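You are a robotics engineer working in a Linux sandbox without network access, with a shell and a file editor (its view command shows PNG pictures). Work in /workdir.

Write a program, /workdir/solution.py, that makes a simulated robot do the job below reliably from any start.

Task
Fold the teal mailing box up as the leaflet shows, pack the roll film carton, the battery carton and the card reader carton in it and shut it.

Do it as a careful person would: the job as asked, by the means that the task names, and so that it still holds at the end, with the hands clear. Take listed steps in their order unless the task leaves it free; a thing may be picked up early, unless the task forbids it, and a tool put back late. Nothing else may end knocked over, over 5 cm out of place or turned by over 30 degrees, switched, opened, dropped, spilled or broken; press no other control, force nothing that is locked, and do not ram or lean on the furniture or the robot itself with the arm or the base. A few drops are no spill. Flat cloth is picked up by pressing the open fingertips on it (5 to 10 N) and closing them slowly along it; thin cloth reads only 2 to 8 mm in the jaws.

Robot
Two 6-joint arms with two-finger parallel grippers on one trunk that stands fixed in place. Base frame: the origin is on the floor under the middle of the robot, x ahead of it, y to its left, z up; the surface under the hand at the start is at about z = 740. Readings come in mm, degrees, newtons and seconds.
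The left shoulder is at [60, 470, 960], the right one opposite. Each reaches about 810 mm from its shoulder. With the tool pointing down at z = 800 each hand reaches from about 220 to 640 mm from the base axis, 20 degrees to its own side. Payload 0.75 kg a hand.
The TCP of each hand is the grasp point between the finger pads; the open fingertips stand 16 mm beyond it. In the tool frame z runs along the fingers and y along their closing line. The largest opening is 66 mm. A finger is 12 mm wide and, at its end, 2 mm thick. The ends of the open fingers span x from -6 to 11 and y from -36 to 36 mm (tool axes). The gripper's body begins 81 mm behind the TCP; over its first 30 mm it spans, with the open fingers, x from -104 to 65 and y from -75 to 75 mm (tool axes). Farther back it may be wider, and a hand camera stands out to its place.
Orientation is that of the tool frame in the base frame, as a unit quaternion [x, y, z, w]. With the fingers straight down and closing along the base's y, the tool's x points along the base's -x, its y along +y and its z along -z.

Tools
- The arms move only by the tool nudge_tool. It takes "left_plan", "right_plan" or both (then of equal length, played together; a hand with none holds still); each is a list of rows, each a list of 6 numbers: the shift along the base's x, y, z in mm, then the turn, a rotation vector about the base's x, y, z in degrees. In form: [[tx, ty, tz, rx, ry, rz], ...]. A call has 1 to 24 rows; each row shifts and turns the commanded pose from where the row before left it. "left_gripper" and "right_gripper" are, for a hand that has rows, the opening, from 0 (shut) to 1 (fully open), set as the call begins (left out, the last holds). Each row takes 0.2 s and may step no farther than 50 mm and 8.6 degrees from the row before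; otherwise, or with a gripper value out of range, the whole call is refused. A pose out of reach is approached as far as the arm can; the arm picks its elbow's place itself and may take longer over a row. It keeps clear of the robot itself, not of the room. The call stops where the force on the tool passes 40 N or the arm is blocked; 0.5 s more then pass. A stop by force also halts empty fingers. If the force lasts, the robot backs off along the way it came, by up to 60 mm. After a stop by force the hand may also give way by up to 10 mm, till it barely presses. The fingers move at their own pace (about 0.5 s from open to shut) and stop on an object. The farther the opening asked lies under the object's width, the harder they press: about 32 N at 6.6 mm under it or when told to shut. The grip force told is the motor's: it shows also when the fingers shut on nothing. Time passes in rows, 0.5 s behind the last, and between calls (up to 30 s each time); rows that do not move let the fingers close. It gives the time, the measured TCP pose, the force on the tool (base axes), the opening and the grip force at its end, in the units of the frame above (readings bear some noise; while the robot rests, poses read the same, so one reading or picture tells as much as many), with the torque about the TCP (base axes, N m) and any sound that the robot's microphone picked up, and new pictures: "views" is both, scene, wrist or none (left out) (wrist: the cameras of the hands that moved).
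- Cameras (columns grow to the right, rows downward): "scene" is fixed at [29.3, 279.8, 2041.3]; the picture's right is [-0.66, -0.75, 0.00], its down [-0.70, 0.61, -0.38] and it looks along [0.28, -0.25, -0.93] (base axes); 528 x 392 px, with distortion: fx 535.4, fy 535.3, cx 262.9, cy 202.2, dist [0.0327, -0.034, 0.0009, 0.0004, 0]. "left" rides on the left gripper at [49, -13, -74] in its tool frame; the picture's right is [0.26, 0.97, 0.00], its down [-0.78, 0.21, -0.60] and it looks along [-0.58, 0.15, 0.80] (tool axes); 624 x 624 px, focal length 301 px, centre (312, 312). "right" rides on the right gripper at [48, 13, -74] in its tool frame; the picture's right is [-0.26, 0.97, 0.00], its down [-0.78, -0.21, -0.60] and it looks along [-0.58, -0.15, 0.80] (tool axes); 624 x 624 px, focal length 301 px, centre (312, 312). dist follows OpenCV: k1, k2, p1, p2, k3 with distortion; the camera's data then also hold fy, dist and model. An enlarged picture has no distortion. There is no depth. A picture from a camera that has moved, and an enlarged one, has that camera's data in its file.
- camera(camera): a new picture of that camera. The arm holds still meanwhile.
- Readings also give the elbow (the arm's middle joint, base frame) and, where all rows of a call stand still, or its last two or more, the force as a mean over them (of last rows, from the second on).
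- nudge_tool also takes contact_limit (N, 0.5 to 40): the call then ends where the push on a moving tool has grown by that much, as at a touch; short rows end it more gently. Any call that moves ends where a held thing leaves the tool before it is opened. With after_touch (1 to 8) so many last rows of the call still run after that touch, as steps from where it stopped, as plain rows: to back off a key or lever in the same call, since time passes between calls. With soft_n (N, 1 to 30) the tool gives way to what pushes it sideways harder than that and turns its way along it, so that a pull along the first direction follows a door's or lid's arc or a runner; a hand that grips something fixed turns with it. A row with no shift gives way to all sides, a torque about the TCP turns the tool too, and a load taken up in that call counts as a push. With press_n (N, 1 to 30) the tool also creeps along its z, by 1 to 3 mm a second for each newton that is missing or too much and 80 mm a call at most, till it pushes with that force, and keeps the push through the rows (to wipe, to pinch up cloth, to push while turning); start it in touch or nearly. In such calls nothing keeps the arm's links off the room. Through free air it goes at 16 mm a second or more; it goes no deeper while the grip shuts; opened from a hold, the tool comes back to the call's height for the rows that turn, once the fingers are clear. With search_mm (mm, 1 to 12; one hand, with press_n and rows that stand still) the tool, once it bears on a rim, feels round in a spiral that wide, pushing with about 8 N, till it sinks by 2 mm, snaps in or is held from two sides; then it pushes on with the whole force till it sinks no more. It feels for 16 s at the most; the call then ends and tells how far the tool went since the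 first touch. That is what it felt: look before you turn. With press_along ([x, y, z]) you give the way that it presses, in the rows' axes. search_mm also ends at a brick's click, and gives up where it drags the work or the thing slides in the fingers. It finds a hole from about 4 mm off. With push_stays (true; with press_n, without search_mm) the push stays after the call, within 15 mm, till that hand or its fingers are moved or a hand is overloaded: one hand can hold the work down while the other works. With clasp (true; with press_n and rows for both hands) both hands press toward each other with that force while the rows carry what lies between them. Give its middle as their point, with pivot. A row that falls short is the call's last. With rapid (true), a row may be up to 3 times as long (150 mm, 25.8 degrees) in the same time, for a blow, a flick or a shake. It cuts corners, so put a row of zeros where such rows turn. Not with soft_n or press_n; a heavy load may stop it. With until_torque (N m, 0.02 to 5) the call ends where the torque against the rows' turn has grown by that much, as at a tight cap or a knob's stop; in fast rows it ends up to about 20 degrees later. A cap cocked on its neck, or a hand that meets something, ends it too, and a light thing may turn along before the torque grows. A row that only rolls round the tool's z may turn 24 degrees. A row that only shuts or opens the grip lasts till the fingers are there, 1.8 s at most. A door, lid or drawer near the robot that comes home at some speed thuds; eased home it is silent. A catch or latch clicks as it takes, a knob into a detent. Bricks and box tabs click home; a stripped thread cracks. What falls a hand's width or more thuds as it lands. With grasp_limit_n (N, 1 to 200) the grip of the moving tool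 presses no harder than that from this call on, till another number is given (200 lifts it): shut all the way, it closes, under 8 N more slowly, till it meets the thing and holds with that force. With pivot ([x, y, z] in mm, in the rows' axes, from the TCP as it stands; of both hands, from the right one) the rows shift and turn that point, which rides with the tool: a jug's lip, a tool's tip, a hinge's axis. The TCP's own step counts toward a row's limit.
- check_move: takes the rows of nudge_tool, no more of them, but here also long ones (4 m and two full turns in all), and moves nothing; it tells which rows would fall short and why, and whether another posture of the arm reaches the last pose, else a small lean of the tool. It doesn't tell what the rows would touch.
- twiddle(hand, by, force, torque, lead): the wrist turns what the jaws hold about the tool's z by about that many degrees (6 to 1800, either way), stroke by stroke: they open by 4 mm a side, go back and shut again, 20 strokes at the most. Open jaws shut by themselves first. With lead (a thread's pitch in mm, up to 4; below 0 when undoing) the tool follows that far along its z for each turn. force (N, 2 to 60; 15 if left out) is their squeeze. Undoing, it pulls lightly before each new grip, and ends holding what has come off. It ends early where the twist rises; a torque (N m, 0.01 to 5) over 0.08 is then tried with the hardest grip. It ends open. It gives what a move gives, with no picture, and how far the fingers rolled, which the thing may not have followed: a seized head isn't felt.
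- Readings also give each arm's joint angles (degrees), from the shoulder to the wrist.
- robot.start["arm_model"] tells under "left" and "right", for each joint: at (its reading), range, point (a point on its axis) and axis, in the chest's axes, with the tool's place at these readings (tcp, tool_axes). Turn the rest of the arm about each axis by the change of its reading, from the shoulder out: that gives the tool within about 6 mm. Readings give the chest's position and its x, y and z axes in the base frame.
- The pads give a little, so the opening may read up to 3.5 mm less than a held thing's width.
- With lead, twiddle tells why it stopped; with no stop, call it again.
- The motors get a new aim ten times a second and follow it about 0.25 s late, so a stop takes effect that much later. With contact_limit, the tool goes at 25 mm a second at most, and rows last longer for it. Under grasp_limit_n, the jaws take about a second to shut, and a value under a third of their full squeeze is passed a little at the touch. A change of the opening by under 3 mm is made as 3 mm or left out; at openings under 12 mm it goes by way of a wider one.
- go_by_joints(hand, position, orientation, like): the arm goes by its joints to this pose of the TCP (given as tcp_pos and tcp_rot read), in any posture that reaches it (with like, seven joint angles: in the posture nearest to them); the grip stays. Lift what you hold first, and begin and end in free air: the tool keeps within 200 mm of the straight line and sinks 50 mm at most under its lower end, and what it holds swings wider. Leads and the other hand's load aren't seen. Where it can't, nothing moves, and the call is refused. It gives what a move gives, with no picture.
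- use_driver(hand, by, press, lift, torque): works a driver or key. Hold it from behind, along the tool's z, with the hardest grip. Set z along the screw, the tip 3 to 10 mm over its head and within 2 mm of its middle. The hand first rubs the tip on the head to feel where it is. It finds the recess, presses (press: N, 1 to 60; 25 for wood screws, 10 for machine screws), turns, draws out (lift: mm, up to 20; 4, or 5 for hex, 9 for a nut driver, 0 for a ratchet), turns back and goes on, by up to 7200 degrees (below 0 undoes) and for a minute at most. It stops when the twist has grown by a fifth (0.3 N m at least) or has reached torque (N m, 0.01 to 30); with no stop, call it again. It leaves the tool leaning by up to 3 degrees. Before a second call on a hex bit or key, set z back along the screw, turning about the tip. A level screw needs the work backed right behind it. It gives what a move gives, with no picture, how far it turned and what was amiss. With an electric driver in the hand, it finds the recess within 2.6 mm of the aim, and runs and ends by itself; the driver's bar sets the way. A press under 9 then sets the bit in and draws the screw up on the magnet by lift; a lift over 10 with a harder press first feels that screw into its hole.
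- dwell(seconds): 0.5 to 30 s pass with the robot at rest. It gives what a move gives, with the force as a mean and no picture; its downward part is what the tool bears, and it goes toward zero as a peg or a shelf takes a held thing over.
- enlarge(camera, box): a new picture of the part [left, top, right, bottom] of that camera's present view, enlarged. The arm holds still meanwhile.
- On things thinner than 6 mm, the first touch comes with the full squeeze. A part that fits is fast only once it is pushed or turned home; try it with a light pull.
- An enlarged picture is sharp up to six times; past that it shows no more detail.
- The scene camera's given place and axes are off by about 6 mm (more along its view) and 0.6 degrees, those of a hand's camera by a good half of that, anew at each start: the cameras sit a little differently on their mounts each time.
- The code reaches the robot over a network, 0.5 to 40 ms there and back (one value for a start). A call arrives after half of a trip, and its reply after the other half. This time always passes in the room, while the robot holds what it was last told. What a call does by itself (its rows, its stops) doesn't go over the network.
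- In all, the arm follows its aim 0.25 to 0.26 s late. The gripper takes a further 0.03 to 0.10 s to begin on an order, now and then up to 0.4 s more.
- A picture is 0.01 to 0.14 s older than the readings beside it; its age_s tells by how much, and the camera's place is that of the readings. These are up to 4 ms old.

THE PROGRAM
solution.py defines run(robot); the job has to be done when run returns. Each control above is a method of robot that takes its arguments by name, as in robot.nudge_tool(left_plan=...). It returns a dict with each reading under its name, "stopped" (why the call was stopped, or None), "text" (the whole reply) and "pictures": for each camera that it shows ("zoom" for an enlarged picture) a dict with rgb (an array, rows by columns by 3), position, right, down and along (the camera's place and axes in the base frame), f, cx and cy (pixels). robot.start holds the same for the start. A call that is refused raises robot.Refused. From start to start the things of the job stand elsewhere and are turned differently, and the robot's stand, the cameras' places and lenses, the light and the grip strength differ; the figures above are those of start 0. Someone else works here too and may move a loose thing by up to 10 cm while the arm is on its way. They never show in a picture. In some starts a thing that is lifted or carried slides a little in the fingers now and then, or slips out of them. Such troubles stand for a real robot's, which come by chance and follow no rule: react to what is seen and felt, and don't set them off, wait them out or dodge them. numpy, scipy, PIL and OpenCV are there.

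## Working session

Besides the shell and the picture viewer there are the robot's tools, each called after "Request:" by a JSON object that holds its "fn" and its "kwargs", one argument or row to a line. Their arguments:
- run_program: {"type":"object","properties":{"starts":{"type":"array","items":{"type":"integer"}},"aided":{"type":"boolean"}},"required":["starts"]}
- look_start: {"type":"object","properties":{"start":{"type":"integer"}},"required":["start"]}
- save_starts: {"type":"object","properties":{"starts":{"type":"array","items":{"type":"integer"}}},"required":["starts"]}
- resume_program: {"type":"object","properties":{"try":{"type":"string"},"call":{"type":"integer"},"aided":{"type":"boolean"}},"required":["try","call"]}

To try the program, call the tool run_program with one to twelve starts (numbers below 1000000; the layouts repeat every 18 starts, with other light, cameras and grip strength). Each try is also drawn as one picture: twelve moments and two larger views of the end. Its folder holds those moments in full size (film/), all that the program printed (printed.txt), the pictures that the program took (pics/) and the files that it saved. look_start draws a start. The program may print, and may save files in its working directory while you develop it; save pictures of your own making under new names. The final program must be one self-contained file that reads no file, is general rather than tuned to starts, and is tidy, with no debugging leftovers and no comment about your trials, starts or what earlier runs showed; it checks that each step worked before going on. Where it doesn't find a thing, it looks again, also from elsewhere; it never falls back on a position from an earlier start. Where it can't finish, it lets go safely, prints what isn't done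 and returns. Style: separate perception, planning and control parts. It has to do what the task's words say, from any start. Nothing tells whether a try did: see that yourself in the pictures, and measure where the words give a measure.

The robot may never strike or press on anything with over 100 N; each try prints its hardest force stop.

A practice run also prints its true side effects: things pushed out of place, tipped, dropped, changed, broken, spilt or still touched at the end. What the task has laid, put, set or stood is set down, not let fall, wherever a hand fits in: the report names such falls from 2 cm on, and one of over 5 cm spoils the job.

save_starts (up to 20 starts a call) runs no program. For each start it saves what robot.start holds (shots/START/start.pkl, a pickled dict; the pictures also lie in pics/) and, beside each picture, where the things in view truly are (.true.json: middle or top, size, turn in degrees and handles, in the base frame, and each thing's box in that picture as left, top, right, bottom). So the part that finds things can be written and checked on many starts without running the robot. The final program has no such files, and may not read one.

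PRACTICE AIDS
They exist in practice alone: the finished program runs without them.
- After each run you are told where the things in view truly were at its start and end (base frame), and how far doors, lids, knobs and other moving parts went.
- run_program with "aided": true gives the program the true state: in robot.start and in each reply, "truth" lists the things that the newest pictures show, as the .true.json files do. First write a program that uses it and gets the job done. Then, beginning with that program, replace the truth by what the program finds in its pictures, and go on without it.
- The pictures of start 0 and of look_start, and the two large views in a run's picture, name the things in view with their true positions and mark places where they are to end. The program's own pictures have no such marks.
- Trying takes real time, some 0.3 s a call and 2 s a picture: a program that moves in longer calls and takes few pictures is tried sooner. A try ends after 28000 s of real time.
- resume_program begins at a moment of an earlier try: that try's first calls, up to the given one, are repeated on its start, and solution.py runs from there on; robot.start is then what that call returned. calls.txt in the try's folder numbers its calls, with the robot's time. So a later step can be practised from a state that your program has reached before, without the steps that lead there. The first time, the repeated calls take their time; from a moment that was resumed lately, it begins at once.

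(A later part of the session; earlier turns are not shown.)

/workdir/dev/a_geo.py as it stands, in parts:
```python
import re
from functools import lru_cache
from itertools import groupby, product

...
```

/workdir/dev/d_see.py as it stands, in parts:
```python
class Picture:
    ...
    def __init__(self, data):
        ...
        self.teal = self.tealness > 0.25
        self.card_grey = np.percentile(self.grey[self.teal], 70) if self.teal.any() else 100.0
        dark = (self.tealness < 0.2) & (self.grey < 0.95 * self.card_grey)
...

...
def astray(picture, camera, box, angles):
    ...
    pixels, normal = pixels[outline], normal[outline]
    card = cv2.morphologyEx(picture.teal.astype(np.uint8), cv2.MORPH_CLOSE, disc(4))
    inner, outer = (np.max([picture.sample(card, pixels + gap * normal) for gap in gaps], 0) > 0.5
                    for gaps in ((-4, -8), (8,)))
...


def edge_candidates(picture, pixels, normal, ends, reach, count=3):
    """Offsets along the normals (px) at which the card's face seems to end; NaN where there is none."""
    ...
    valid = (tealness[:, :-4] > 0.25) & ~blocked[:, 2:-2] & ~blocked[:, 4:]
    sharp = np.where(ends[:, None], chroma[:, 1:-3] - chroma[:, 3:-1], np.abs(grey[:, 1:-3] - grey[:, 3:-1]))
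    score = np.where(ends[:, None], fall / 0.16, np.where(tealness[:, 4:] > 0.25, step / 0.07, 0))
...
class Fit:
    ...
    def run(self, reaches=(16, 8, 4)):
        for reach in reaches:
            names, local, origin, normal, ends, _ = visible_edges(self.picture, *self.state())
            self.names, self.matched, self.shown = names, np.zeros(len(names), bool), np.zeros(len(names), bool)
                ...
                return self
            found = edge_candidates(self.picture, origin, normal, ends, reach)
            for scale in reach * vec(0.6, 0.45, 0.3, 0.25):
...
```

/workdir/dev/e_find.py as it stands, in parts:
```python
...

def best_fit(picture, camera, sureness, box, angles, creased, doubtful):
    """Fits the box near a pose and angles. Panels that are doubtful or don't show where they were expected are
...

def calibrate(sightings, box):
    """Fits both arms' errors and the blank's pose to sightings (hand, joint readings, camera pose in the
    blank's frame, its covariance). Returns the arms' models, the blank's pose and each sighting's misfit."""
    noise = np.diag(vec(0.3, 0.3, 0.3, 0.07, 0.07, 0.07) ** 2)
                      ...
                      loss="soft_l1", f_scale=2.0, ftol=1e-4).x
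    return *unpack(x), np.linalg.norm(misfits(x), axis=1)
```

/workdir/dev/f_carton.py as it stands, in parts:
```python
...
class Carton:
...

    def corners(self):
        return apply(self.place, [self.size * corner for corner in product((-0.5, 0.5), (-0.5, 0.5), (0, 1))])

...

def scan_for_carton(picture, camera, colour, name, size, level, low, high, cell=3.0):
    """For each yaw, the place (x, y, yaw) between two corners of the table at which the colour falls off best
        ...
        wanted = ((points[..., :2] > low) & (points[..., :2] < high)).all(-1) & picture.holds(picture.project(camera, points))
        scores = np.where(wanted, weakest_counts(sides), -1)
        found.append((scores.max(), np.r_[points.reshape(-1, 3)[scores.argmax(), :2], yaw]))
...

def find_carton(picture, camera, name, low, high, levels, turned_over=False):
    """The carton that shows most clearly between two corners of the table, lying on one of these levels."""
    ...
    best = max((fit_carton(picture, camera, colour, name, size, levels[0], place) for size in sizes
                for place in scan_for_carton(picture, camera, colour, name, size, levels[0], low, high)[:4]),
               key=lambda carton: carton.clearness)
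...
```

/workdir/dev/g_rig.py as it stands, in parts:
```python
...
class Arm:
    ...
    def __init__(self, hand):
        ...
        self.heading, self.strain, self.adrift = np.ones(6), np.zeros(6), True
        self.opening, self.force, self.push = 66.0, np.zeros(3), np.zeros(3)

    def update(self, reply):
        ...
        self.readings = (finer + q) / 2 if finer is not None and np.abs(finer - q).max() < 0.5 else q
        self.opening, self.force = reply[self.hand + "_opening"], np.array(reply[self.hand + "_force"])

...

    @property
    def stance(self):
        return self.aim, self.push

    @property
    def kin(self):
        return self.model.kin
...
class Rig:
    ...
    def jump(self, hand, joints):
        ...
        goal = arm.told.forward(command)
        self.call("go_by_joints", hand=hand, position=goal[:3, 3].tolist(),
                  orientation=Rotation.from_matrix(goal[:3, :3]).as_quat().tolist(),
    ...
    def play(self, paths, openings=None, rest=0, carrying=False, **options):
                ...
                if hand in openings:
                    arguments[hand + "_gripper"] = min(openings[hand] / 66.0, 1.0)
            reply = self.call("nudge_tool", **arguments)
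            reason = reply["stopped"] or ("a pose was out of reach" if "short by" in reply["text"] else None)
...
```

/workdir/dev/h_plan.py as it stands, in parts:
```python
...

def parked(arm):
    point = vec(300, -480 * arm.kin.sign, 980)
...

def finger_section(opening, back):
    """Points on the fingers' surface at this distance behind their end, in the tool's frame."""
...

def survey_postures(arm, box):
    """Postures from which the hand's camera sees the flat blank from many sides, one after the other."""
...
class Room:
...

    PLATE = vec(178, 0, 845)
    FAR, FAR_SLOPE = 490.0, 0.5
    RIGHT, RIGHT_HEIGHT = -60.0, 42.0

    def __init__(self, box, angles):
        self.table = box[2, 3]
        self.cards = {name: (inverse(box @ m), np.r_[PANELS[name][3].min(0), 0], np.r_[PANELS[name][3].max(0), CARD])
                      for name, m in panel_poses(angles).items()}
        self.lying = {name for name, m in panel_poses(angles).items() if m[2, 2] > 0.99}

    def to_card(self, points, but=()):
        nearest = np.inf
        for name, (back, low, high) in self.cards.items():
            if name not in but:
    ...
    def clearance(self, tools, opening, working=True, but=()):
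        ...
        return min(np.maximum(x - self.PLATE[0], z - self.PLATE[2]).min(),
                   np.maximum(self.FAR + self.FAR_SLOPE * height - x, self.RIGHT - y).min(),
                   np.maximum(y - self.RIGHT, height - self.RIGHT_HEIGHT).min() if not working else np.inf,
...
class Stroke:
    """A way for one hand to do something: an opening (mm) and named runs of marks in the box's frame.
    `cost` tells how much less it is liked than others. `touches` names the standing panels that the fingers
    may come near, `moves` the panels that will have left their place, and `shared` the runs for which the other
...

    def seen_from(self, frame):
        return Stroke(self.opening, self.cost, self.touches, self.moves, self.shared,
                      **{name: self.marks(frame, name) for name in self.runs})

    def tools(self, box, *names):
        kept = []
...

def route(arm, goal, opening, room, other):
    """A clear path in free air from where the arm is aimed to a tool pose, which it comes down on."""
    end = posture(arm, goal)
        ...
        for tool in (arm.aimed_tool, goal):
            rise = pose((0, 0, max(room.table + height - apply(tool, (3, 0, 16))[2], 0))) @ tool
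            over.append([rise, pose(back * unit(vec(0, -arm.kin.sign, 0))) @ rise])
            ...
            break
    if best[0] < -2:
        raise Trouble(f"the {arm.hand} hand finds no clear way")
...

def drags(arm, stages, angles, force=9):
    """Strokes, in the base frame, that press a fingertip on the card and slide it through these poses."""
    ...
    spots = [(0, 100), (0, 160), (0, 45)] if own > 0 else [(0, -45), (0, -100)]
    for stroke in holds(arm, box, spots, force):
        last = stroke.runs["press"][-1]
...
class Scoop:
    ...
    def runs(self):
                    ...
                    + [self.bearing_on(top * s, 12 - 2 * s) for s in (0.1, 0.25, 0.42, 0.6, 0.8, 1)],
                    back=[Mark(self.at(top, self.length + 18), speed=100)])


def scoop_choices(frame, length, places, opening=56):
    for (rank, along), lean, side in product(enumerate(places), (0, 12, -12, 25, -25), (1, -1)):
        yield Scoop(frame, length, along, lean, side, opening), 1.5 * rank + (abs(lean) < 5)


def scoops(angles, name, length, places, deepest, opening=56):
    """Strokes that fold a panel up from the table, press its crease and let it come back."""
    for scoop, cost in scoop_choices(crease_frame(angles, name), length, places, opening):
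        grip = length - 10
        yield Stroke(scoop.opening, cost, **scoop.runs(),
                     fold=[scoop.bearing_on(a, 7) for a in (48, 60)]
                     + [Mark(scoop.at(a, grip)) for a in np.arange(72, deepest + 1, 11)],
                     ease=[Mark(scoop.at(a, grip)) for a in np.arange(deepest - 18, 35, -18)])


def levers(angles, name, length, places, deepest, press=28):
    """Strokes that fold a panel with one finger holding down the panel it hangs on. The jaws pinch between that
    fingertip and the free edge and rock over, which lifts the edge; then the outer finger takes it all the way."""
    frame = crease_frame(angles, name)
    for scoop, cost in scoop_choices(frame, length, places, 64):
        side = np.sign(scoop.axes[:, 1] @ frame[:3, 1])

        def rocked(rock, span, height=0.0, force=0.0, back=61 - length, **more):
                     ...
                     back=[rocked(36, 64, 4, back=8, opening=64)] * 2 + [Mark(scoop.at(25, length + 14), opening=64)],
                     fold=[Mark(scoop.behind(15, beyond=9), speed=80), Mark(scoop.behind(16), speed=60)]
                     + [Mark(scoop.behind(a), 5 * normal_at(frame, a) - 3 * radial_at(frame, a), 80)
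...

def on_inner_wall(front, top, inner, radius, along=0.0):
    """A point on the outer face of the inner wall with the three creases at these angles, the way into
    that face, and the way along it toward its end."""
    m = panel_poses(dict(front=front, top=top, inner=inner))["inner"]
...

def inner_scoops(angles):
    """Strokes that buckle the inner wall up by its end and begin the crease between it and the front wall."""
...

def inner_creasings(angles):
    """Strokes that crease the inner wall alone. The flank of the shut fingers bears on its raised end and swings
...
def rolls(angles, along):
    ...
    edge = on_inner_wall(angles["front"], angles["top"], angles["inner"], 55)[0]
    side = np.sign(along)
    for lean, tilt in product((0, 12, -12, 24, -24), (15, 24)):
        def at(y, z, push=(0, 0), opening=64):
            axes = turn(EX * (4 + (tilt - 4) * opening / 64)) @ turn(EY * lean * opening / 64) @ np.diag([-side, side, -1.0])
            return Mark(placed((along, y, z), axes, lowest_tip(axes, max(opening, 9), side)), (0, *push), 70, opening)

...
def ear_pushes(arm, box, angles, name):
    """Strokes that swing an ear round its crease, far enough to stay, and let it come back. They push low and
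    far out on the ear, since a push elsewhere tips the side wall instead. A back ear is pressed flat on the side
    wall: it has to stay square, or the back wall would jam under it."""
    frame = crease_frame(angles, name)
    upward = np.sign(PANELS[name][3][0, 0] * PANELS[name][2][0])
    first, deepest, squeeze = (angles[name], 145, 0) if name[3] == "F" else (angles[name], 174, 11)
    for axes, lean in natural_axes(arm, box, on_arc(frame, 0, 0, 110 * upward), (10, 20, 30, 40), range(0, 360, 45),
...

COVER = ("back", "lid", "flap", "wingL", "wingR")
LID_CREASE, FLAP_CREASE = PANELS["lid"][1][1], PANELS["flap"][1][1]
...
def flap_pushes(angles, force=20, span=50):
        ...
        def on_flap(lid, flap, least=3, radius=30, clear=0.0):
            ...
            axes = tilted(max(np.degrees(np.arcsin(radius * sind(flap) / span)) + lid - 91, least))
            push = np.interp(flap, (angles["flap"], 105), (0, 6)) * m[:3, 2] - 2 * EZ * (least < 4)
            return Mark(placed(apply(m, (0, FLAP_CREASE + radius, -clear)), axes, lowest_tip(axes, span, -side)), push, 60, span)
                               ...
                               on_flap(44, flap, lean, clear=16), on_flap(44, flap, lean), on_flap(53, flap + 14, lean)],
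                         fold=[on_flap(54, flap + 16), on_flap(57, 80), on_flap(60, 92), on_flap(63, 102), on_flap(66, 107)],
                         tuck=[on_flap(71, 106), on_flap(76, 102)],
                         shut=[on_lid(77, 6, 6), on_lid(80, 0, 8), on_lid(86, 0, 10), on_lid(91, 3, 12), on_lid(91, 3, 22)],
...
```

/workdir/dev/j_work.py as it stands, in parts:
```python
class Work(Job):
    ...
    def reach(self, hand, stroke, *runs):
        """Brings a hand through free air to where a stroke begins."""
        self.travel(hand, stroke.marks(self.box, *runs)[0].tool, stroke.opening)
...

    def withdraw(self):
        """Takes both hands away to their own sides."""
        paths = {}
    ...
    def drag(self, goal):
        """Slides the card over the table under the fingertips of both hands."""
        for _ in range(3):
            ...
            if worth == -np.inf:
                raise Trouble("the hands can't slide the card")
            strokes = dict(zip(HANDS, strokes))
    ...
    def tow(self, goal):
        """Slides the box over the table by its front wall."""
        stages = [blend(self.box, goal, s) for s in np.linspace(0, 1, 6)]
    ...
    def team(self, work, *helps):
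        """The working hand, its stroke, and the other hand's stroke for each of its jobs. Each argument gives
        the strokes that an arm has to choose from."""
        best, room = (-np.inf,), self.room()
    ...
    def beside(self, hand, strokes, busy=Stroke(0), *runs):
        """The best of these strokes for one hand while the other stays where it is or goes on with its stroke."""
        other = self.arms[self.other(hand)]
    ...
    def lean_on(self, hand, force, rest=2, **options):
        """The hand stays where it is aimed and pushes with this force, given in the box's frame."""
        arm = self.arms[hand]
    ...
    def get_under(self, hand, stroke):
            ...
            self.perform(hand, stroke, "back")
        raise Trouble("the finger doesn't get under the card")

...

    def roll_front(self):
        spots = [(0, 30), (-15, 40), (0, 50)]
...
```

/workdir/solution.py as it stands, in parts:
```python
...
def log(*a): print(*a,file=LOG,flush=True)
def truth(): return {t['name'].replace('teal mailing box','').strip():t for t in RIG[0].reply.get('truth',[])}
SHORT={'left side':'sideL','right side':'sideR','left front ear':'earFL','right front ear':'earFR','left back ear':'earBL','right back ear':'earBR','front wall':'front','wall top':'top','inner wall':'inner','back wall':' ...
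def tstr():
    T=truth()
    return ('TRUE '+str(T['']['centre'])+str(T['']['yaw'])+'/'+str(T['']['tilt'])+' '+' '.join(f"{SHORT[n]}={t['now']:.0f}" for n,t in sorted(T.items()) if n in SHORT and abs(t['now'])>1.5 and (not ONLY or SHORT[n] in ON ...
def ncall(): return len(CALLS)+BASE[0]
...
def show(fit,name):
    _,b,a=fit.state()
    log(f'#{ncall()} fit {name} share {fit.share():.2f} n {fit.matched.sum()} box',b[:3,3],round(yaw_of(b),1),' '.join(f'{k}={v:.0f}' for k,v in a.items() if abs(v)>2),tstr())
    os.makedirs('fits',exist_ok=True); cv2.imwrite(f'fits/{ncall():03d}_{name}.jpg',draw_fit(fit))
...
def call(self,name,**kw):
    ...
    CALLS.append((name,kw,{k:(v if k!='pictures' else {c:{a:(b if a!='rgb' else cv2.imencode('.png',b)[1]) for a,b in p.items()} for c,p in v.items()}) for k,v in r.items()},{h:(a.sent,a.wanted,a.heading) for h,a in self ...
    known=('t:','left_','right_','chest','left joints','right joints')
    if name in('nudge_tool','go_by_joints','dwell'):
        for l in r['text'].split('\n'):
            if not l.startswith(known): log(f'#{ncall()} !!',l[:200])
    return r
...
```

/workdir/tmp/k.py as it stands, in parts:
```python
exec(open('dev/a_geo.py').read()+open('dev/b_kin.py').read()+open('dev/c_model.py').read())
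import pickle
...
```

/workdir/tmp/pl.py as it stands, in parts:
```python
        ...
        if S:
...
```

View /workdir/tmp/t.png

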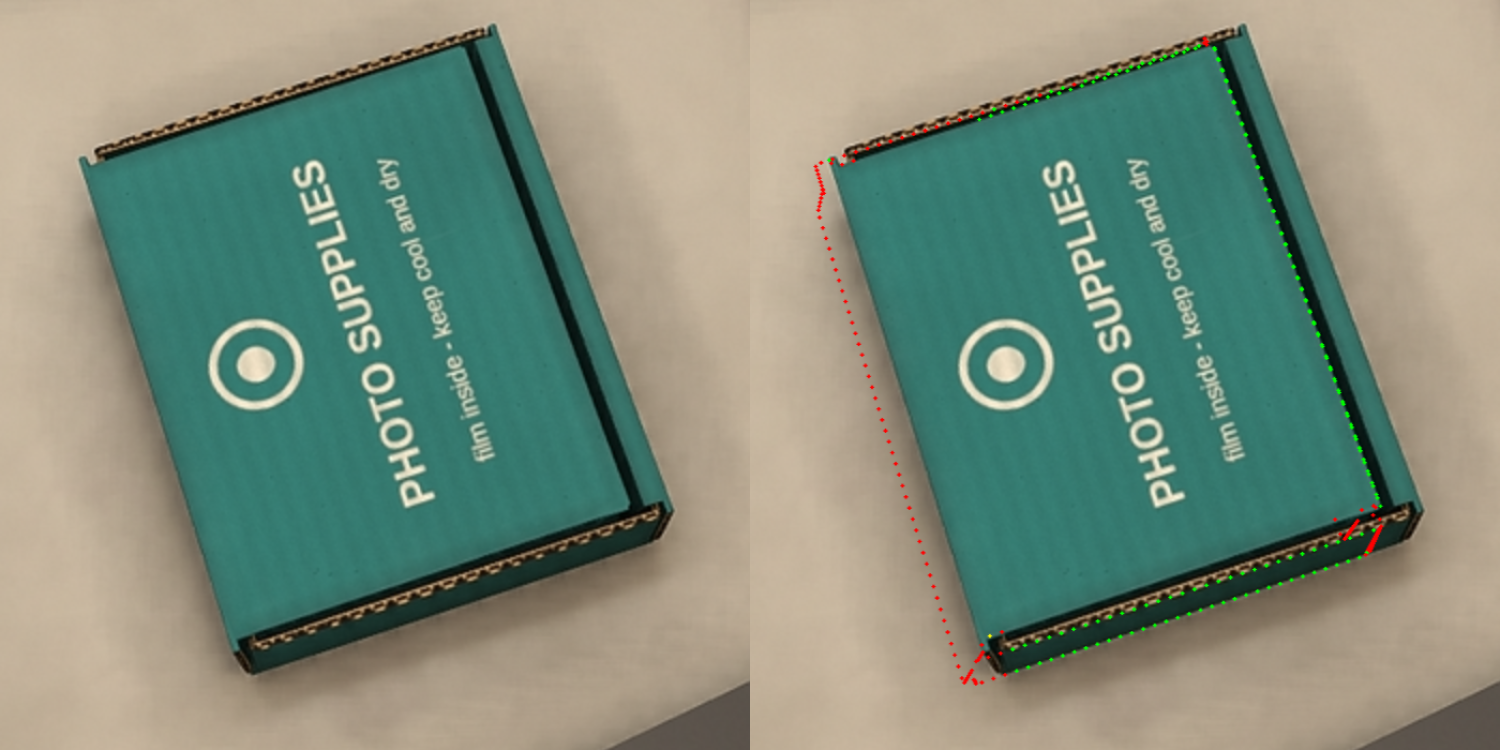

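```bash
cd /workdir; python3 - <<'E'
def sub(p,*pairs):
    s=open(p).read()
    for a,b in pairs:
        assert s.count(a)==1,(p,a,s.count(a)); s=s.replace(a,b)
    open(p,'w').write(s)
def between(p,a,b,new):
    s=open(p).read(); i=s.index(a); j=s.index(b,i) if b else len(s); open(p,'w').write(s[:i]+new+s[j:])
open('tmp/ed.py','w').write('''def sub(p,*pairs):
    s=open(p).read()
    for a,b in pairs:
        assert s.count(a)==1,(p,a,s.count(a)); s=s.replace(a,b)
    open(p,'w').write(s)
def between(p,a,b,new):
    s=open(p).read(); i=s.index(a); j=s.index(b,i) if b else len(s); open(p,'w').write(s[:i]+new+s[j:])
''')
sub('dev/d_see.py',
("        self.card_grey =","        self.card = cv2.morphologyEx(self.teal.astype(np.uint8), cv2.MORPH_CLOSE, disc(4))\n        self.card_grey ="),
("    card = cv2.morphologyEx(picture.teal.astype(np.uint8), cv2.MORPH_CLOSE, disc(4))\n",""),
("picture.sample(card, pixels + gap","picture.sample(picture.card, pixels + gap"),
("def edge_candidates(picture, pixels, normal, ends, reach, count=3):","def edge_candidates(picture, pixels, normal, ends, outline, reach, count=3):"),
("    sharp = np.where(","    valid &= ~outline[:, None] | (picture.sample(picture.card, line[:, 2:-2] + 6 * normal[:, None]) < 0.5)\n    sharp = np.where("),
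("names, local, origin, normal, ends, _ =","names, local, origin, normal, ends, outline ="),
("origin, normal, ends, reach)","origin, normal, ends, outline, reach)"))

P='dev/h_plan.py'
between(P,'def parked(arm):','def finger_section','')
sub(P,('def survey_postures(arm, box):','''def parking(arm, eye):
    """A posture at the arm's own side in which it hides little of the table from the scene camera."""
    rays = np.concatenate([block((190, 540), (-60, 470), (TABLE_Z, TABLE_Z), 35),
                           block((290, 620), (-390, -100), (TABLE_Z, TABLE_Z), 35)]) - eye
    rays /= np.linalg.norm(rays, axis=1)[:, None]
    choices = []
    for rank, (x, y, z) in enumerate(((300, 480, 980), (280, 560, 940), (240, 640, 900), (130, 720, 900), (20, 740, 900))):
        point = vec(x, -y * arm.kin.sign, z)
        q = posture(arm, placed(point, leaning(bearing(arm, point), 0)))
        if q is not None:
            tool, joints, _ = arm.kin.chain(q)
            links = np.concatenate([np.linspace(joints[1:3], joints[2:4], 8).reshape(-1, 3), apply(tool, BODY[::4])])
            apart = np.linalg.norm(np.cross(links[:, None] - eye, rays), axis=2).min(0)
            choices.append(((apart < 40).sum() + 3 * rank, q))
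    return min(choices, key=lambda choice: choice[0])[1]


def overlook(arm, point, height):
    """A tool pose from which the hand's camera looks down on a point of the table."""
    heading = bearing(arm, point)
    reach = min(np.linalg.norm(point[:2] - arm.kin.shoulder[:2]) - 0.5 * height, 480)
    return placed((*arm.kin.shoulder[:2] + reach * vec(cosd(heading), sind(heading)), point[2] + height), leaning(heading, 0))


def survey_postures(arm, box):'''))
between(P,'    PLATE = vec(178','    def to_card','''    PLATE = vec(178, 0, 845)
    FAR, FAR_SLOPE = 490.0, 0.5
    RIGHT, RIGHT_HEIGHT = -60.0, 42.0

    def __init__(self, box, angles, far=FAR, cartons=()):
        self.table, self.far = box[2, 3], far
        self.cards = {name: (inverse(box @ m), np.r_[PANELS[name][3].min(0), 0], np.r_[PANELS[name][3].max(0), CARD])
                      for name, m in panel_poses(angles).items()}
        self.lying = {name for name, m in panel_poses(angles).items() if m[2, 2] > 0.99}
        for carton in cartons:
            self.cards[carton.name] = inverse(carton.place), carton.size * (-0.5, -0.5, 0), carton.size * (0.5, 0.5, 1)

''')
sub(P,("self.FAR + self.FAR_SLOPE","self.far + self.FAR_SLOPE"),
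("def route(arm, goal, opening, room, other):\n    \"\"\"A clear path in free air from where the arm is aimed to a tool pose, which it comes down on.\"\"\"",
 "def route(arm, goal, opening, room, other, lowest=0):\n    \"\"\"A clear path in free air, no lower than this over the table, from where the arm is aimed to a tool pose,\n    which it comes down on.\"\"\""),
("max(room.table + height - apply","max(room.table + max(height, lowest) - apply"))
between(P,'def drags(','    for stroke in holds(arm, box, spots, force):','''def drags(arm, stages, force=9):
    """Strokes, in the base frame, that press a fingertip on the card and slide it through these poses."""
    box = stages[0]
    own = -arm.kin.sign * stages[len(stages) // 2][1, :2]
    spots = [np.clip((0, 40) + radius * own, (-65, -100), (65, 200)) for radius in (85, 135, 40)]
''')
between(P,'def scoops(','def levers(','''def scoops(angles, name, length, places, deepest, opening=56):
    """Strokes that fold a panel up from the table, press its crease and let it come back."""
    for scoop, cost in scoop_choices(crease_frame(angles, name), length, places, opening):
        grip = length - 10
        yield Stroke(scoop.opening, cost, **scoop.runs(),
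                     fold=[scoop.bearing_on(a, 7) for a in (48, 60)]
                     + [Mark(scoop.at(a, grip)) for a in np.arange(72, deepest + 1, 11)],
                     ease=[Mark(scoop.at(a, grip)) for a in np.arange(deepest - 18, 35, -18)])


def refolds(angles, name, length, places, deepest):
    """Strokes that fold a panel further which already stands off the table."""
    for scoop, cost in scoop_choices(crease_frame(angles, name), length, places, 64):
        yield Stroke(64, cost, **scoop.runs_from(angles[name] - 10, deepest))


''')
sub(P,("""                    back=[Mark(self.at(top, self.length + 18), speed=100)])
""","""                    back=[Mark(self.at(top, self.length + 18), speed=100)])

    def runs_from(self, first, deepest):
        \"\"\"`fold` gets behind the raised edge and takes it all the way; `ease` lets it come back.\"\"\"
        first = max(first, 8)
        return dict(fold=[Mark(self.behind(first, beyond=9 * (first < 30)), speed=80), Mark(self.behind(first + 1), speed=60)]
                    + [Mark(self.behind(a), 5 * normal_at(self.frame, a) - 3 * radial_at(self.frame, a), 80)
                       for a in np.linspace(first + 9, deepest, int(deepest - first) // 12)]
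                    + [Mark(self.behind(deepest), -18 * EZ)] * 2 * (deepest > 160),
                    ease=[Mark(self.behind(a)) for a in np.arange(deepest - 18, 0.59 * deepest - 35, -18)])
"""))
between(P,"                     fold=[Mark(scoop.behind(15, beyond=9)","\n\ndef on_inner_wall","                     **scoop.runs_from(15, deepest))\n")
between(P,"def inner_scoops(angles):","def inner_creasings",'''def inner_scoops(angles, deepest):
    """Strokes that raise the end of the inner wall off the table."""
    for scoop, cost in scoop_choices(crease_frame(angles, "front"), 111.7, (0, -15, 15)):
        def at(front, top, inner):
            point, into, outward = on_inner_wall(front, top, inner, 52.1, -scoop.along)
            return Mark(placed(point, scoop.axes, scoop.tip), 4 * into - 8 * outward, 80)

        yield Stroke(scoop.opening, cost, **scoop.runs(), fold=[at(5, 38, 17), at(0, deepest, 17)],
                     ease=[Mark(placed((-scoop.along, -190, 50), scoop.axes, scoop.tip))])


''')
sub(P,('''    far out on the ear, since a push elsewhere tips the side wall instead. A back ear is pressed flat on the side
    wall: it has to stay square, or the back wall would jam under it."""''','''    far out on the ear, since a push elsewhere tips the side wall instead. Once the side wall is held, the ear is
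    pressed flat on it: it has to stay square, or the back wall would jam under it."""'''),
('(angles[name], 145, 0) if name[3] == "F" else (angles[name], 174, 11)','(angles[name], 174, 11) if is_locked(angles) else (angles[name], 145, 0)'),
("push = np.interp(flap, (angles[\"flap\"], 105), (0, 6))","push = np.interp(flap, (angles[\"flap\"], 105), (0, 4.5))"),
("on_flap(63, 102), on_flap(66, 107)],\n                         tuck=[on_flap(71, 106), on_flap(76, 102)]","on_flap(63, 101), on_flap(66, 105)],\n                         tuck=[on_flap(71, 104), on_flap(76, 101)]"))
s=open(P).read()
s=s.replace('''COVER = ("back"''','''PACKING = {"roll film": (0, 39, 0), "battery": (-32, -15, 90), "card reader": (32, -15, 90)}
HOLD = vec(73, 53)


def is_packed(carton):
    """Whether a carton, given in the box's frame, lies where it leaves room for the wings and the flap."""
    return (np.abs(carton.corners()[:, :2] - (0, 1.7)) < HOLD + 3).all()


def packing_places(carton, packed):
    """Free places for a carton in the box's frame, the planned one first."""
    x, y, yaw = PACKING[carton.name]
    taken = Room(pose(-1000 * EZ), {}, cartons=packed)
    rim = block(*[(-side / 2, side / 2) for side in carton.size[:2]], (5, 5), 6)
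    free = []
    for dx, dy, turned in sorted(product(range(-96, 97, 6), range(-84, 85, 6), (0, 90)), key=np.linalg.norm):
        place = flat_pose(x + dx, y + dy, yaw + turned, CARD)
        points = apply(place, rim)
        if (np.abs(points[:, :2] - (0, 1.7)) < HOLD).all() and taken.to_card(points) > 4 \\
                and all(np.linalg.norm(place[:3, 3] - other[:3, 3]) > 10 for other in free):
            free.append(place)
            yield place


def carton_grips():
    """Tool poses, in a carton's frame, that grip it across its width, the best liked first."""
    for cost, lean, tilt in sorted((abs(lean) / 10 + abs(tilt) / 3, lean, tilt) for lean, tilt
                                   in product((0, 12, -12, 24, -24, 34, -34), (0, 5, -5, 10, -10))):
        for flip in (1, -1):
            yield cost, placed((0, 0, 5), turn(EX * tilt) @ turn(EY * lean) @ facing(-EZ, flip * EX))


def onto_carton(place, grip, opening):
    """A stroke, in the base frame, that lowers the hand to its grip on a carton at this place."""
    return Stroke(opening, touches=(), lower=[Mark(pose(z * EZ) @ place @ grip, speed=100) for z in (78, 0)])


def best_carry(arm, carton, goal, room):
    """The grip with which the arm can best take a carton to a place in the base frame.
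    Gives its worth, the grip, and the carton's pose there."""
    def margin(place, grip, spare):
        found = rated(arm, [onto_carton(place, grip, min(carton.size[1] + spare, 66))], np.eye(4), room)
        return found[0][0] if found else -np.inf

    best = -np.inf,
    for cost, grip in carton_grips():
        if ENOUGH - cost <= best[0]:
            break
        taking = margin(carton.place, grip, 24)
        for place in (goal, goal @ flat_pose(0, 0, 180)) if taking - cost > best[0] else ():
            best = max(best, (min(taking, margin(place, grip, 9)) - cost, grip, place), key=lambda choice: choice[0])
    return best


COVER = ("back"''')
open(P,'w').write(s)
E
cat > tmp/p1.py <<'E'
exec(open('/workdir/tmp/pl.py').read())
import json
an={**LOCKED,**dict(back=26,lid=0,flap=50,wingL=90,wingR=92,earBL=92,earBR=92)}; box=flat_pose(335,42,-5,740)
for s in range(18):
    st=pickle.load(open(f'shots/{s}/start.pkl','rb')); eye=vec(*st['pictures']['scene']['position'])
    T={t['name']:t for t in json.load(open(glob.glob(f'shots/{s}/pics/*scene.true.json')[0]))['things']}
    o=[apply(A[h].kin.forward(parking(A[h],eye)),(3,0,16)).round()[1] for h in HANDS]; packed=[]; t0=time.time()
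    for k in CARTONS:
        t=T[k+' carton']; c=Carton(k,flat_pose(*t['centre'][:2],t['yaw'],748),CARTONS[k],1)
        g=next(packing_places(c,packed)); room=Room(box,an,cartons=[Carton(p.name,box@p.place,p.size,1) for p in packed])
        w,*r=best_carry(A['right'],c,box@g,room); packed.append(Carton(k,g,c.size,1))
        if r:
            a=A['right']; a.readings=a.wanted=parking(a,eye); h1=pose(78*EZ)@c.place@r[0]; n1=len(route(a,h1,50,room,None)); a.readings=a.wanted=posture(a,h1)
            try: n2=len(route(a,pose(78*EZ)@r[1]@r[0],30,room,None,100))
            except Trouble as e: n2='X'
            o.append(f"{g[:2,3]} {w:.0f} {np.degrees(np.arcsin(r[0][:2,2])).round()} {n1}/{n2}")
        else: o.append('NONE')
    print(s,o,'%.1fs'%(time.time()-t0))
E
python3 tmp/p1.py
```

```text
0 [np.float64(560.0), np.float64(-480.0), '[ 0. 39.] 1 [  0. -10.] 9/27', '[-32. -15.] 10 [-12.  -5.] 28/17', '[ 32. -15.] 6 [0. 0.] 29/43'] 1.3s
1 [np.float64(720.0), np.float64(-480.0), '[ 0. 39.] 0 [  0. -10.] 16/20', '[-32. -15.] 10 [12.  5.] 15/11', '[ 32. -15.] 6 [0. 0.] 13/9'] 1.2s
2 [np.float64(480.0), np.float64(-480.0), '[ 0. 39.] 1 [  0. -10.] 15/41', '[-32. -15.] 10 [12.  5.] 16/30', '[ 32. -15.] 6 [0. 0.] 14/32'] 1.5s
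3 [np.float64(480.0), np.float64(-480.0), '[ 0. 39.] 1 [  0. -10.] 15/15', '[-32. -15.] 10 [12.  5.] 14/14', '[ 32. -15.] 6 [0. 0.] 14/12'] 1.6s
4 [np.float64(480.0), np.float64(-480.0), '[ 0. 39.] 1 [  0. -10.] 14/39', '[-32. -15.] 10 [12.  5.] 16/28', '[ 32. -15.] -0 [-12.   5.] 16/14'] 1.3s
5 [np.float64(480.0), np.float64(-480.0), '[ 0. 39.] 1 [  0. -10.] 14/16', '[-32. -15.] 10 [12.  5.] 13/12', '[ 32. -15.] 6 [0. 0.] 15/11'] 1.5s
6 [np.float64(560.0), np.float64(-480.0), '[ 0. 39.] 1 [  0. -10.] 14/16', '[-32. -15.] 10 [12.  5.] 13/11', '[ 32. -15.] 6 [0. 0.] 15/10'] 1.5s
7 [np.float64(480.0), np.float64(-480.0), '[ 0. 39.] 1 [  0. -10.] 16/42', '[-32. -15.] 10 [12.  5.] 17/31', '[ 32. -15.] 6 [0. 0.] 13/27'] 1.6s
8 [np.float64(480.0), np.float64(-480.0), '[ 0. 39.] 1 [  0. -10.] 16/16', '[-32. -15.] 10 [12.  5.] 15/8', '[ 32. -15.] 6 [0. 0.] 17/8'] 1.3s
9 [np.float64(480.0), np.float64(-480.0), '[ 0. 39.] 1 [  0. -10.] 15/15', '[-32. -15.] 10 [12.  5.] 14/12', '[ 32. -15.] 6 [0. 0.] 15/13'] 1.5s
10 [np.float64(480.0), np.float64(-560.0), '[ 0. 39.] 1 [  0. -10.] 15/37', '[-32. -15.] 10 [12.  5.] 18/25', '[ 32. -15.] 6 [0. 5.] 19/13'] 1.3s
11 [np.float64(480.0), np.float64(-480.0), '[ 0. 39.] 0 [  0. -10.] 17/19', '[-32. -15.] 10 [12.  5.] 17/10', '[ 32. -15.] 6 [0. 0.] 14/9'] 1.2s
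12 [np.float64(560.0), np.float64(-480.0), '[ 0. 39.] 1 [  0. -10.] 10/28', '[-32. -15.] 10 [12.  5.] 12/16', '[ 32. -15.] 6 [0. 0.] 28/42'] 1.4s
13 [np.float64(640.0), np.float64(-480.0), '[ 0. 39.] 1 [  0. -10.] 16/15', '[-32. -15.] 10 [12.  5.] 15/9', '[ 32. -15.] 6 [0. 0.] 15/9'] 1.4s
14 [np.float64(480.0), np.float64(-480.0), '[ 0. 39.] 1 [  0. -10.] 17/16', '[-32. -15.] 10 [12.  5.] 16/10', '[ 32. -15.] 6 [0. 0.] 14/9'] 1.4s
15 [np.float64(560.0), np.float64(-480.0), '[ 0. 39.] 1 [  0. -10.] 13/39', '[-32. -15.] 10 [12.  5.] 15/28', '[ 32. -15.] 6 [0. 0.] 16/30'] 1.6s
16 [np.float64(560.0), np.float64(-480.0), '[ 0. 39.] 0 [  0. -10.] 16/18', '[-32. -15.] 10 [12.  5.] 14/10', '[ 32. -15.] 6 [0. 0.] 15/9'] 1.3s
17 [np.float64(480.0), np.float64(-480.0), '[ 0. 39.] 1 [  0. -10.] 14/40', '[-32. -15.] 10 [12.  5.] 16/28', '[ 32. -15.] 6 [0. 0.] 15/30'] 1.5s
```

```bash
cd /workdir; cat > tmp/p2.py <<'E'
exec(open('/workdir/tmp/pl.py').read())
an={**dict.fromkeys(CREASES,0.0),**LOCKED,**dict(back=26,lid=0,flap=50,wingL=90,wingR=92,earBL=92,earBR=92)}
def W(box,an,work,*helps):
    room=Room(box,an); o=[]
    for h in HANDS:
        w=rated(A[h],work(A[h]),box,room); ot=A[HANDS[1-HANDS.index(h)]]
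        o.append(best_team(w,*[rated(ot,j(ot),box,room) for j in helps])[0] if w else -np.inf)
    return '%s%.0f'%('LR'[int(np.argmax(o))],max(o))
for st in ((335,42,-5),(320,40,0),(305,38,0),(320,42,6),(335,45,8),(310,30,0)):
    box=flat_pose(*st,740); packed=[]; o=[]
    for k,p in zip(CARTONS,((604,-172,100),(519,-177,91),(569,-129,-79))):
        c=Carton(k,flat_pose(*p,748),CARTONS[k],1)
        g=next(packing_places(c,packed)); room=Room(box,an,cartons=[Carton(p.name,box@p.place,p.size,1) for p in packed])
        w,*r=best_carry(A['right'],c,box@g,room); packed.append(Carton(k,g,c.size,1)); o.append(f"{w:.0f} {np.degrees(np.arcsin(r[0][:2,2])).round() if r else ''}")
    a0={**an,'back':0}; a1={**a0,'earBL':72,'earBR':72}; H=lambda sp,f=26:(lambda arm:holds(arm,box,sp,f))
    print(st,o,'close',W(box,an,lambda a:lid_pushes(an),lambda a:flap_pushes(an)),'raise',W(box,a0,lambda a:lid_lifts(a0),H([(0,20),(0,0)],15)),
      'flap',W(box,{**a1,'flap':0},lambda a:levers({**a1,'flap':0},'flap',44.5,(0,-30,30),108),H([(0,40),(0,20),(0,0)])),
      'ears',[W(box,a1,lambda a:ear_pushes(a,box,a1,n),H([(x,y) for y in (0,-20) for x in (0,-35,35)],20)) for n in ('earBR','earBL')])
E
time python3 tmp/p2.py
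```

```text
(335, 42, -5) ['0 [  0. -10.]', '10 [12.  5.]', '-0 [-12.   5.]'] close L14 raise L12 flap L12 ears ['L3', 'L-0']
(320, 40, 0) ['1 [  0. -10.]', '11 [ 0. -5.]', '-0 [-12.   5.]'] close L15 raise L12 flap L14 ears ['L6', 'L-1']
(305, 38, 0) ['1 [  0. -10.]', '13 [ 0. -5.]', '-0 [-12.   5.]'] close L15 raise L12 flap L14 ears ['L3', 'L-6']
(320, 42, 6) ['1 [  0. -10.]', '11 [ 0. -5.]', '-0 [-12.   5.]'] close L14 raise L12 flap L13 ears ['L5', 'L-4']
(335, 45, 8) ['-1 [  0. -10.]', '10 [12.  5.]', '-0 [-12.   5.]'] close L14 raise L10 flap L12 ears ['L5', 'L-4']
(310, 30, 0) ['1 [  0. -10.]', '14 [ 0. -5.]', '-0 [-12.   5.]'] close L15 raise L12 flap L14 ears ['L6', 'L-6']
real	2m9.224s
user	2m9.304s
sys	0m0.080s
```

```bash
cd /workdir; git init -q 2>/dev/null; rm dev/i_job.py dev/j_work.py
python3 - <<'E'
exec(open('tmp/ed.py').read())
sub('dev/h_plan.py',('"battery": (-32, -15, 90), "card reader": (32, -15, 90)','"battery": (-31, -15, 90), "card reader": (31, -15, 90)'),
("@ facing(-EZ, flip * EX))\n\n\ndef onto_carton","@ facing(-EZ, flip * EX), (-1, 0, 16))\n\n\ndef onto_carton"))
sub('dev/a_geo.py',("import re\n","import re\nfrom collections import Counter\n"))
sub('dev/f_carton.py',("low, high, cell=3.0):","low, high, shunned, cell=3.0):"),
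("        scores = np.where(wanted,","        for point in shunned:\n            wanted &= np.linalg.norm(points[..., :2] - point, axis=-1) > 25\n        scores = np.where(wanted,"),
("levels, turned_over=False):","levels, turned_over=False, shunned=()):"),("levels[0], low, high)[:4]","levels[0], low, high, shunned)[:4]"),
("""    def corners(self):
""","""    def seen_from(self, frame):
        return Carton(self.name, frame @ self.place, self.size, self.clearness)

    def corners(self):
"""))
E
cat > dev/i_hands.py <<'E'
class World:
    """What is known of the box: its pose, its creases' angles, which of them have been bent, and the cartons in it
    (in its frame). `far` tells how far ahead the table is known to be free."""

    def __init__(self):
        self.box, self.far = flat_pose(0, 0, 0, TABLE_Z), Room.FAR
        self.angles, self.creased, self.packed = dict.fromkeys(CREASES, 0.0), set(), {}

    def expect(self, **angles):
        self.angles.update(angles)
        self.creased.update(angles)

    def corners(self, margin=0.0):
        points = np.concatenate([apply(self.box @ m, np.c_[PANELS[name][3], np.zeros(len(PANELS[name][3]))])
                                 for name, m in panel_poses(self.angles).items()])
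        return np.concatenate([points + margin * vec(x, y, 0) for x in (-1, 1) for y in (-1, 1)])

    def room(self):
        return Room(self.box, self.angles, self.far, [carton.seen_from(self.box) for carton in self.packed.values()])


def other(hand):
    return HANDS[1 - HANDS.index(hand)]


class Hands:
    """Chooses strokes for the two hands and moves the hands along them."""

    def __init__(self, rig, world):
        self.rig, self.world, self.arms = rig, world, rig.arms
        eye = vec(*rig.robot.start["pictures"]["scene"]["position"])
        self.parked = {hand: parking(arm, eye) for hand, arm in self.arms.items()}

    def team(self, work, *helps):
        """The working hand, its stroke, and the other hand's stroke for each of its jobs. Each argument gives
        the strokes that an arm has to choose from."""
        best, box, room = (-np.inf,), self.world.box, self.world.room()
        for hand, arm in self.arms.items():
            helper = self.arms[other(hand)]
            choices = rated(arm, work(arm), box, room)
            if choices:
                worth, *strokes = best_team(choices, *(rated(helper, job(helper), box, room) for job in helps))
                best = max(best, (worth, hand, *strokes), key=lambda choice: choice[0])
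        if best[0] == -np.inf:
            raise Trouble("the hands find no way to share the work")
        return best[1:]

    def beside(self, hand, strokes, busy=Stroke(0), *runs):
        """The best of these strokes for one hand while the other stays where it is or goes on with its stroke."""
        partner, box = self.arms[other(hand)], self.world.box
        tools = [partner.tool] + [mark.tool for mark in busy.marks(box, *runs)]
        staying = ENOUGH, Stroke(0), swept(tools, round(partner.opening))
        stroke = best_pair([staying], rated(self.arms[hand], strokes, box, self.world.room()))[2]
        if stroke is None:
            raise Trouble(f"there is no room for the {hand} hand")
        return stroke

    def holding(self, spots, force=26):
        return lambda arm: holds(arm, self.world.box, spots, force)

    def travel(self, hand, tool, opening):
        arm = self.arms[hand]
        if arm.adrift:
            self.rig.jump(hand, arm.aim)
        self.rig.play({hand: route(arm, tool, opening, self.world.room(), self.arms[other(hand)])}, {hand: opening})

    def reach(self, hand, stroke):
        """Brings a hand through free air to where a stroke begins."""
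        self.travel(hand, stroke.marks(self.world.box)[0].tool, stroke.opening)

    def move(self, hand, *marks, **options):
        self.rig.play({hand: self.arms[hand].line(marks)}, **options)

    def perform(self, hand, stroke, *runs, **options):
        for opening, marks in groupby(stroke.marks(self.world.box, *runs), lambda mark: mark.opening):
            self.move(hand, *marks, openings=None if opening is None else {hand: opening}, **options)

    def lean_on(self, hand, force, rest=2, **options):
        """The hand stays where it is aimed and pushes with this force, given in the box's frame."""
        self.move(hand, Mark(self.arms[hand].aimed_tool, self.world.box[:3, :3] @ force), rest=rest, **options)

    def rise(self, *hands, by=50):
        """Stops pushing and lifts the hands; an arm that is stretched far draws in as it rises."""
        paths = {}
        for hand in hands:
            arm = self.arms[hand]
            here = arm.aimed_tool
            here[:2, 3] = arm.tool[:2, 3]
            inward = unit(arm.kin.shoulder - here[:3, 3]) * (1, 1, 0)
            tops = [pose(by * (EZ + share * inward)) @ here for share in (0, 0.3, 0.8)]
            top = next((top for top in tops if arm.kin.margin(arm.kin.solve(top, arm.aim)) > 2), here)
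            paths[hand] = arm.line([Mark(here), Mark(top)])
        self.rig.play(paths)

    def let_go(self):
        """Frees both hands from whatever they pinch or press."""
        openings = {hand: arm.opening + 22 for hand, arm in self.arms.items() if arm.pinching}
        if openings:
            self.rig.play({}, openings, rest=2, grasp_limit_n=200)
        self.rise(*HANDS, by=60)

    def withdraw(self):
        """Takes both hands away to their own sides."""
        paths = {}
        for hand, arm in self.arms.items():
            if arm.adrift:
                self.rig.jump(hand, arm.aim)
            if np.abs(arm.aim - self.parked[hand]).max() > 3:
                paths[hand] = route(arm, arm.kin.forward(self.parked[hand]), 0, self.world.room(), None, forced=True)
        if paths:
            self.rig.play(paths)
E
cat > dev/j_eyes.py <<'E'
class Eyes:
    """Takes pictures and keeps the knowledge of the world up to date."""

    def __init__(self, rig, hands, world):
        self.rig, self.hands, self.world, self.arms = rig, hands, world, rig.arms
        self.scene = Picture(rig.robot.start["pictures"]["scene"]).told_pose

    def scene_view(self, points):
        return self.rig.close_up(self.scene, points), self.scene

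    def hand_view(self, hand):
        arm = self.arms[hand]
        return self.rig.picture(hand), arm.model.camera(arm.readings)

    def view_from_above(self, hand, point, height):
        self.hands.withdraw()
        self.hands.travel(hand, overlook(self.arms[hand], point, height), 66)
        return self.hand_view(hand)

    def sight_blank(self, hand):
        """Views the flat blank from many postures of one arm."""
        arm, box = self.arms[hand], self.world.box
        errors, sightings = np.eye(4), []
        for q in survey_postures(arm, box):
            self.rig.play({hand: arm.swing(q)}, {hand: 66}, rest=2, views="wrist")
            guess = arm.model.camera(arm.readings)
            fit = Fit(Picture(self.rig.reply["pictures"][hand]), guess @ errors, box, {},
                      spread_of(camera=(8, 4))).run((40, 30, 16, 8, 4))
            if fit.share() > 0.7:
                errors = inverse(guess) @ fit.state()[0]
                sightings.append((hand, arm.readings, inverse(box) @ fit.state()[0], fit.spread()[:6, :6]))
        self.rig.play({hand: arm.swing(self.hands.parked[hand])})
        return sightings

    def survey(self):
        """Finds the flat blank and, with it as a target, how the arms and the cameras truly stand."""
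        world = self.world
        for hand in HANDS:
            self.rig.jump(hand, self.hands.parked[hand])
        for attempt in range(4):
            view = (self.rig.picture("scene"), self.scene) if attempt < 2 else \
                self.view_from_above(HANDS[attempt % 2], vec(400, 100, TABLE_Z), 300)
            world.box = search_box(*view, [world.angles], TABLE_Z, range(0, 360, 4))[1]
            self.hands.withdraw()
            picture, _ = self.scene_view(world.corners(25))
            overview = Fit(picture, self.scene, world.box, {}, spread_of(camera=(6, 0.6), box=(6, 2))).run((24, 12, 6, 4))
            if overview.share() < 0.6:
                continue
            camera, world.box, _ = overview.state()
            sightings = [self.sight_blank(hand) for hand in HANDS]
            if min(map(len, sightings)) < 4 or astray(self.scene_view(world.corners(25))[0], *overview.state()) > 0.15:
                continue
            models, box = calibrate(sum(sightings, []), world.box)
            for hand, arm in self.arms.items():
                arm.model = models[hand]
            guess, world.box = box @ inverse(world.box) @ camera, box
            self.scene = Fit(picture, guess, box, {}, spread_of(camera=(6, 0.6))).run((6, 4)).state()[0]
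            world.far = max(world.far, world.corners()[:, 0].max() - 30)
            return
        raise Trouble("the flat blank isn't found")

    def fits(self, doubtful):
        """Fits of the box, each from a wider search or from another place than the one before."""
        world = self.world
        shapes, yaws = [world.angles], yaw_of(world.box) + np.arange(-60, 61, 4)
        if "back" in world.creased:
            shapes += [{**world.angles, **guess, "flap": 53.0} for guess in COVER_GUESSES]
            yaws = yaw_of(world.box) + np.arange(-24, 25, 6)

        def searched(view):
            return search_box(*view, shapes, world.box[2, 3], yaws)[::-1]

        def fitted(view, sureness, box, angles):
            return best_fit(*view, sureness, box, angles, world.creased, doubtful)

        yield fitted(self.scene_view(world.corners(30)), (0.1, 0.01), world.box, world.angles)
        world.box, world.angles = searched((self.rig.picture("scene"), self.scene))
        yield fitted(self.scene_view(world.corners(30)), (0.1, 0.01), world.box, world.angles)
        for hand in HANDS:
            view = self.view_from_above(hand, world.corners().mean(0) * (1, 1, 0) + TABLE_Z * EZ, 290)
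            yield fitted(view, (0.5, 0.15), *searched(view))

    def look(self, *doubtful):
        """Finds how the box stands now; the doubtful creases may stand at any angle."""
        self.hands.withdraw()
        world, best = self.world, (-np.inf, None)
        for fit in self.fits(doubtful):
            best = max(best, (fit.share() - 2 * astray(fit.picture, *fit.state()), fit), key=lambda entry: entry[0])
            if best[0] > 0.45:
                break
        if best[0] < 0.1:
            raise Trouble("the box isn't seen clearly")
        _, box, world.angles = best[1].state()
        world.box = flat_pose(*box[:2, 3], yaw_of(box), world.box[2, 3])

    def confirm(self):
        """Makes sure that the box still lies where it was seen."""
        world = self.world
        if astray(*self.scene_view(world.corners(30)), world.box, world.angles) > 0.3:
            raise Trouble("the box has been moved")

    def find(self, name, anyhow, shunned):
        """Finds a carton on the table; `anyhow` if it may have fallen. It isn't at the shunned places."""
        table = self.world.box[2, 3]
        low, high = vec(210, -480), vec(690, 260 if anyhow else 80)
        found = []
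        for point in (None, (400, -300, table), (540, -200, table), (380, -80, table)):
            view = self.scene_view(block(*zip(low, high), (table, table), 200)) if point is None else \
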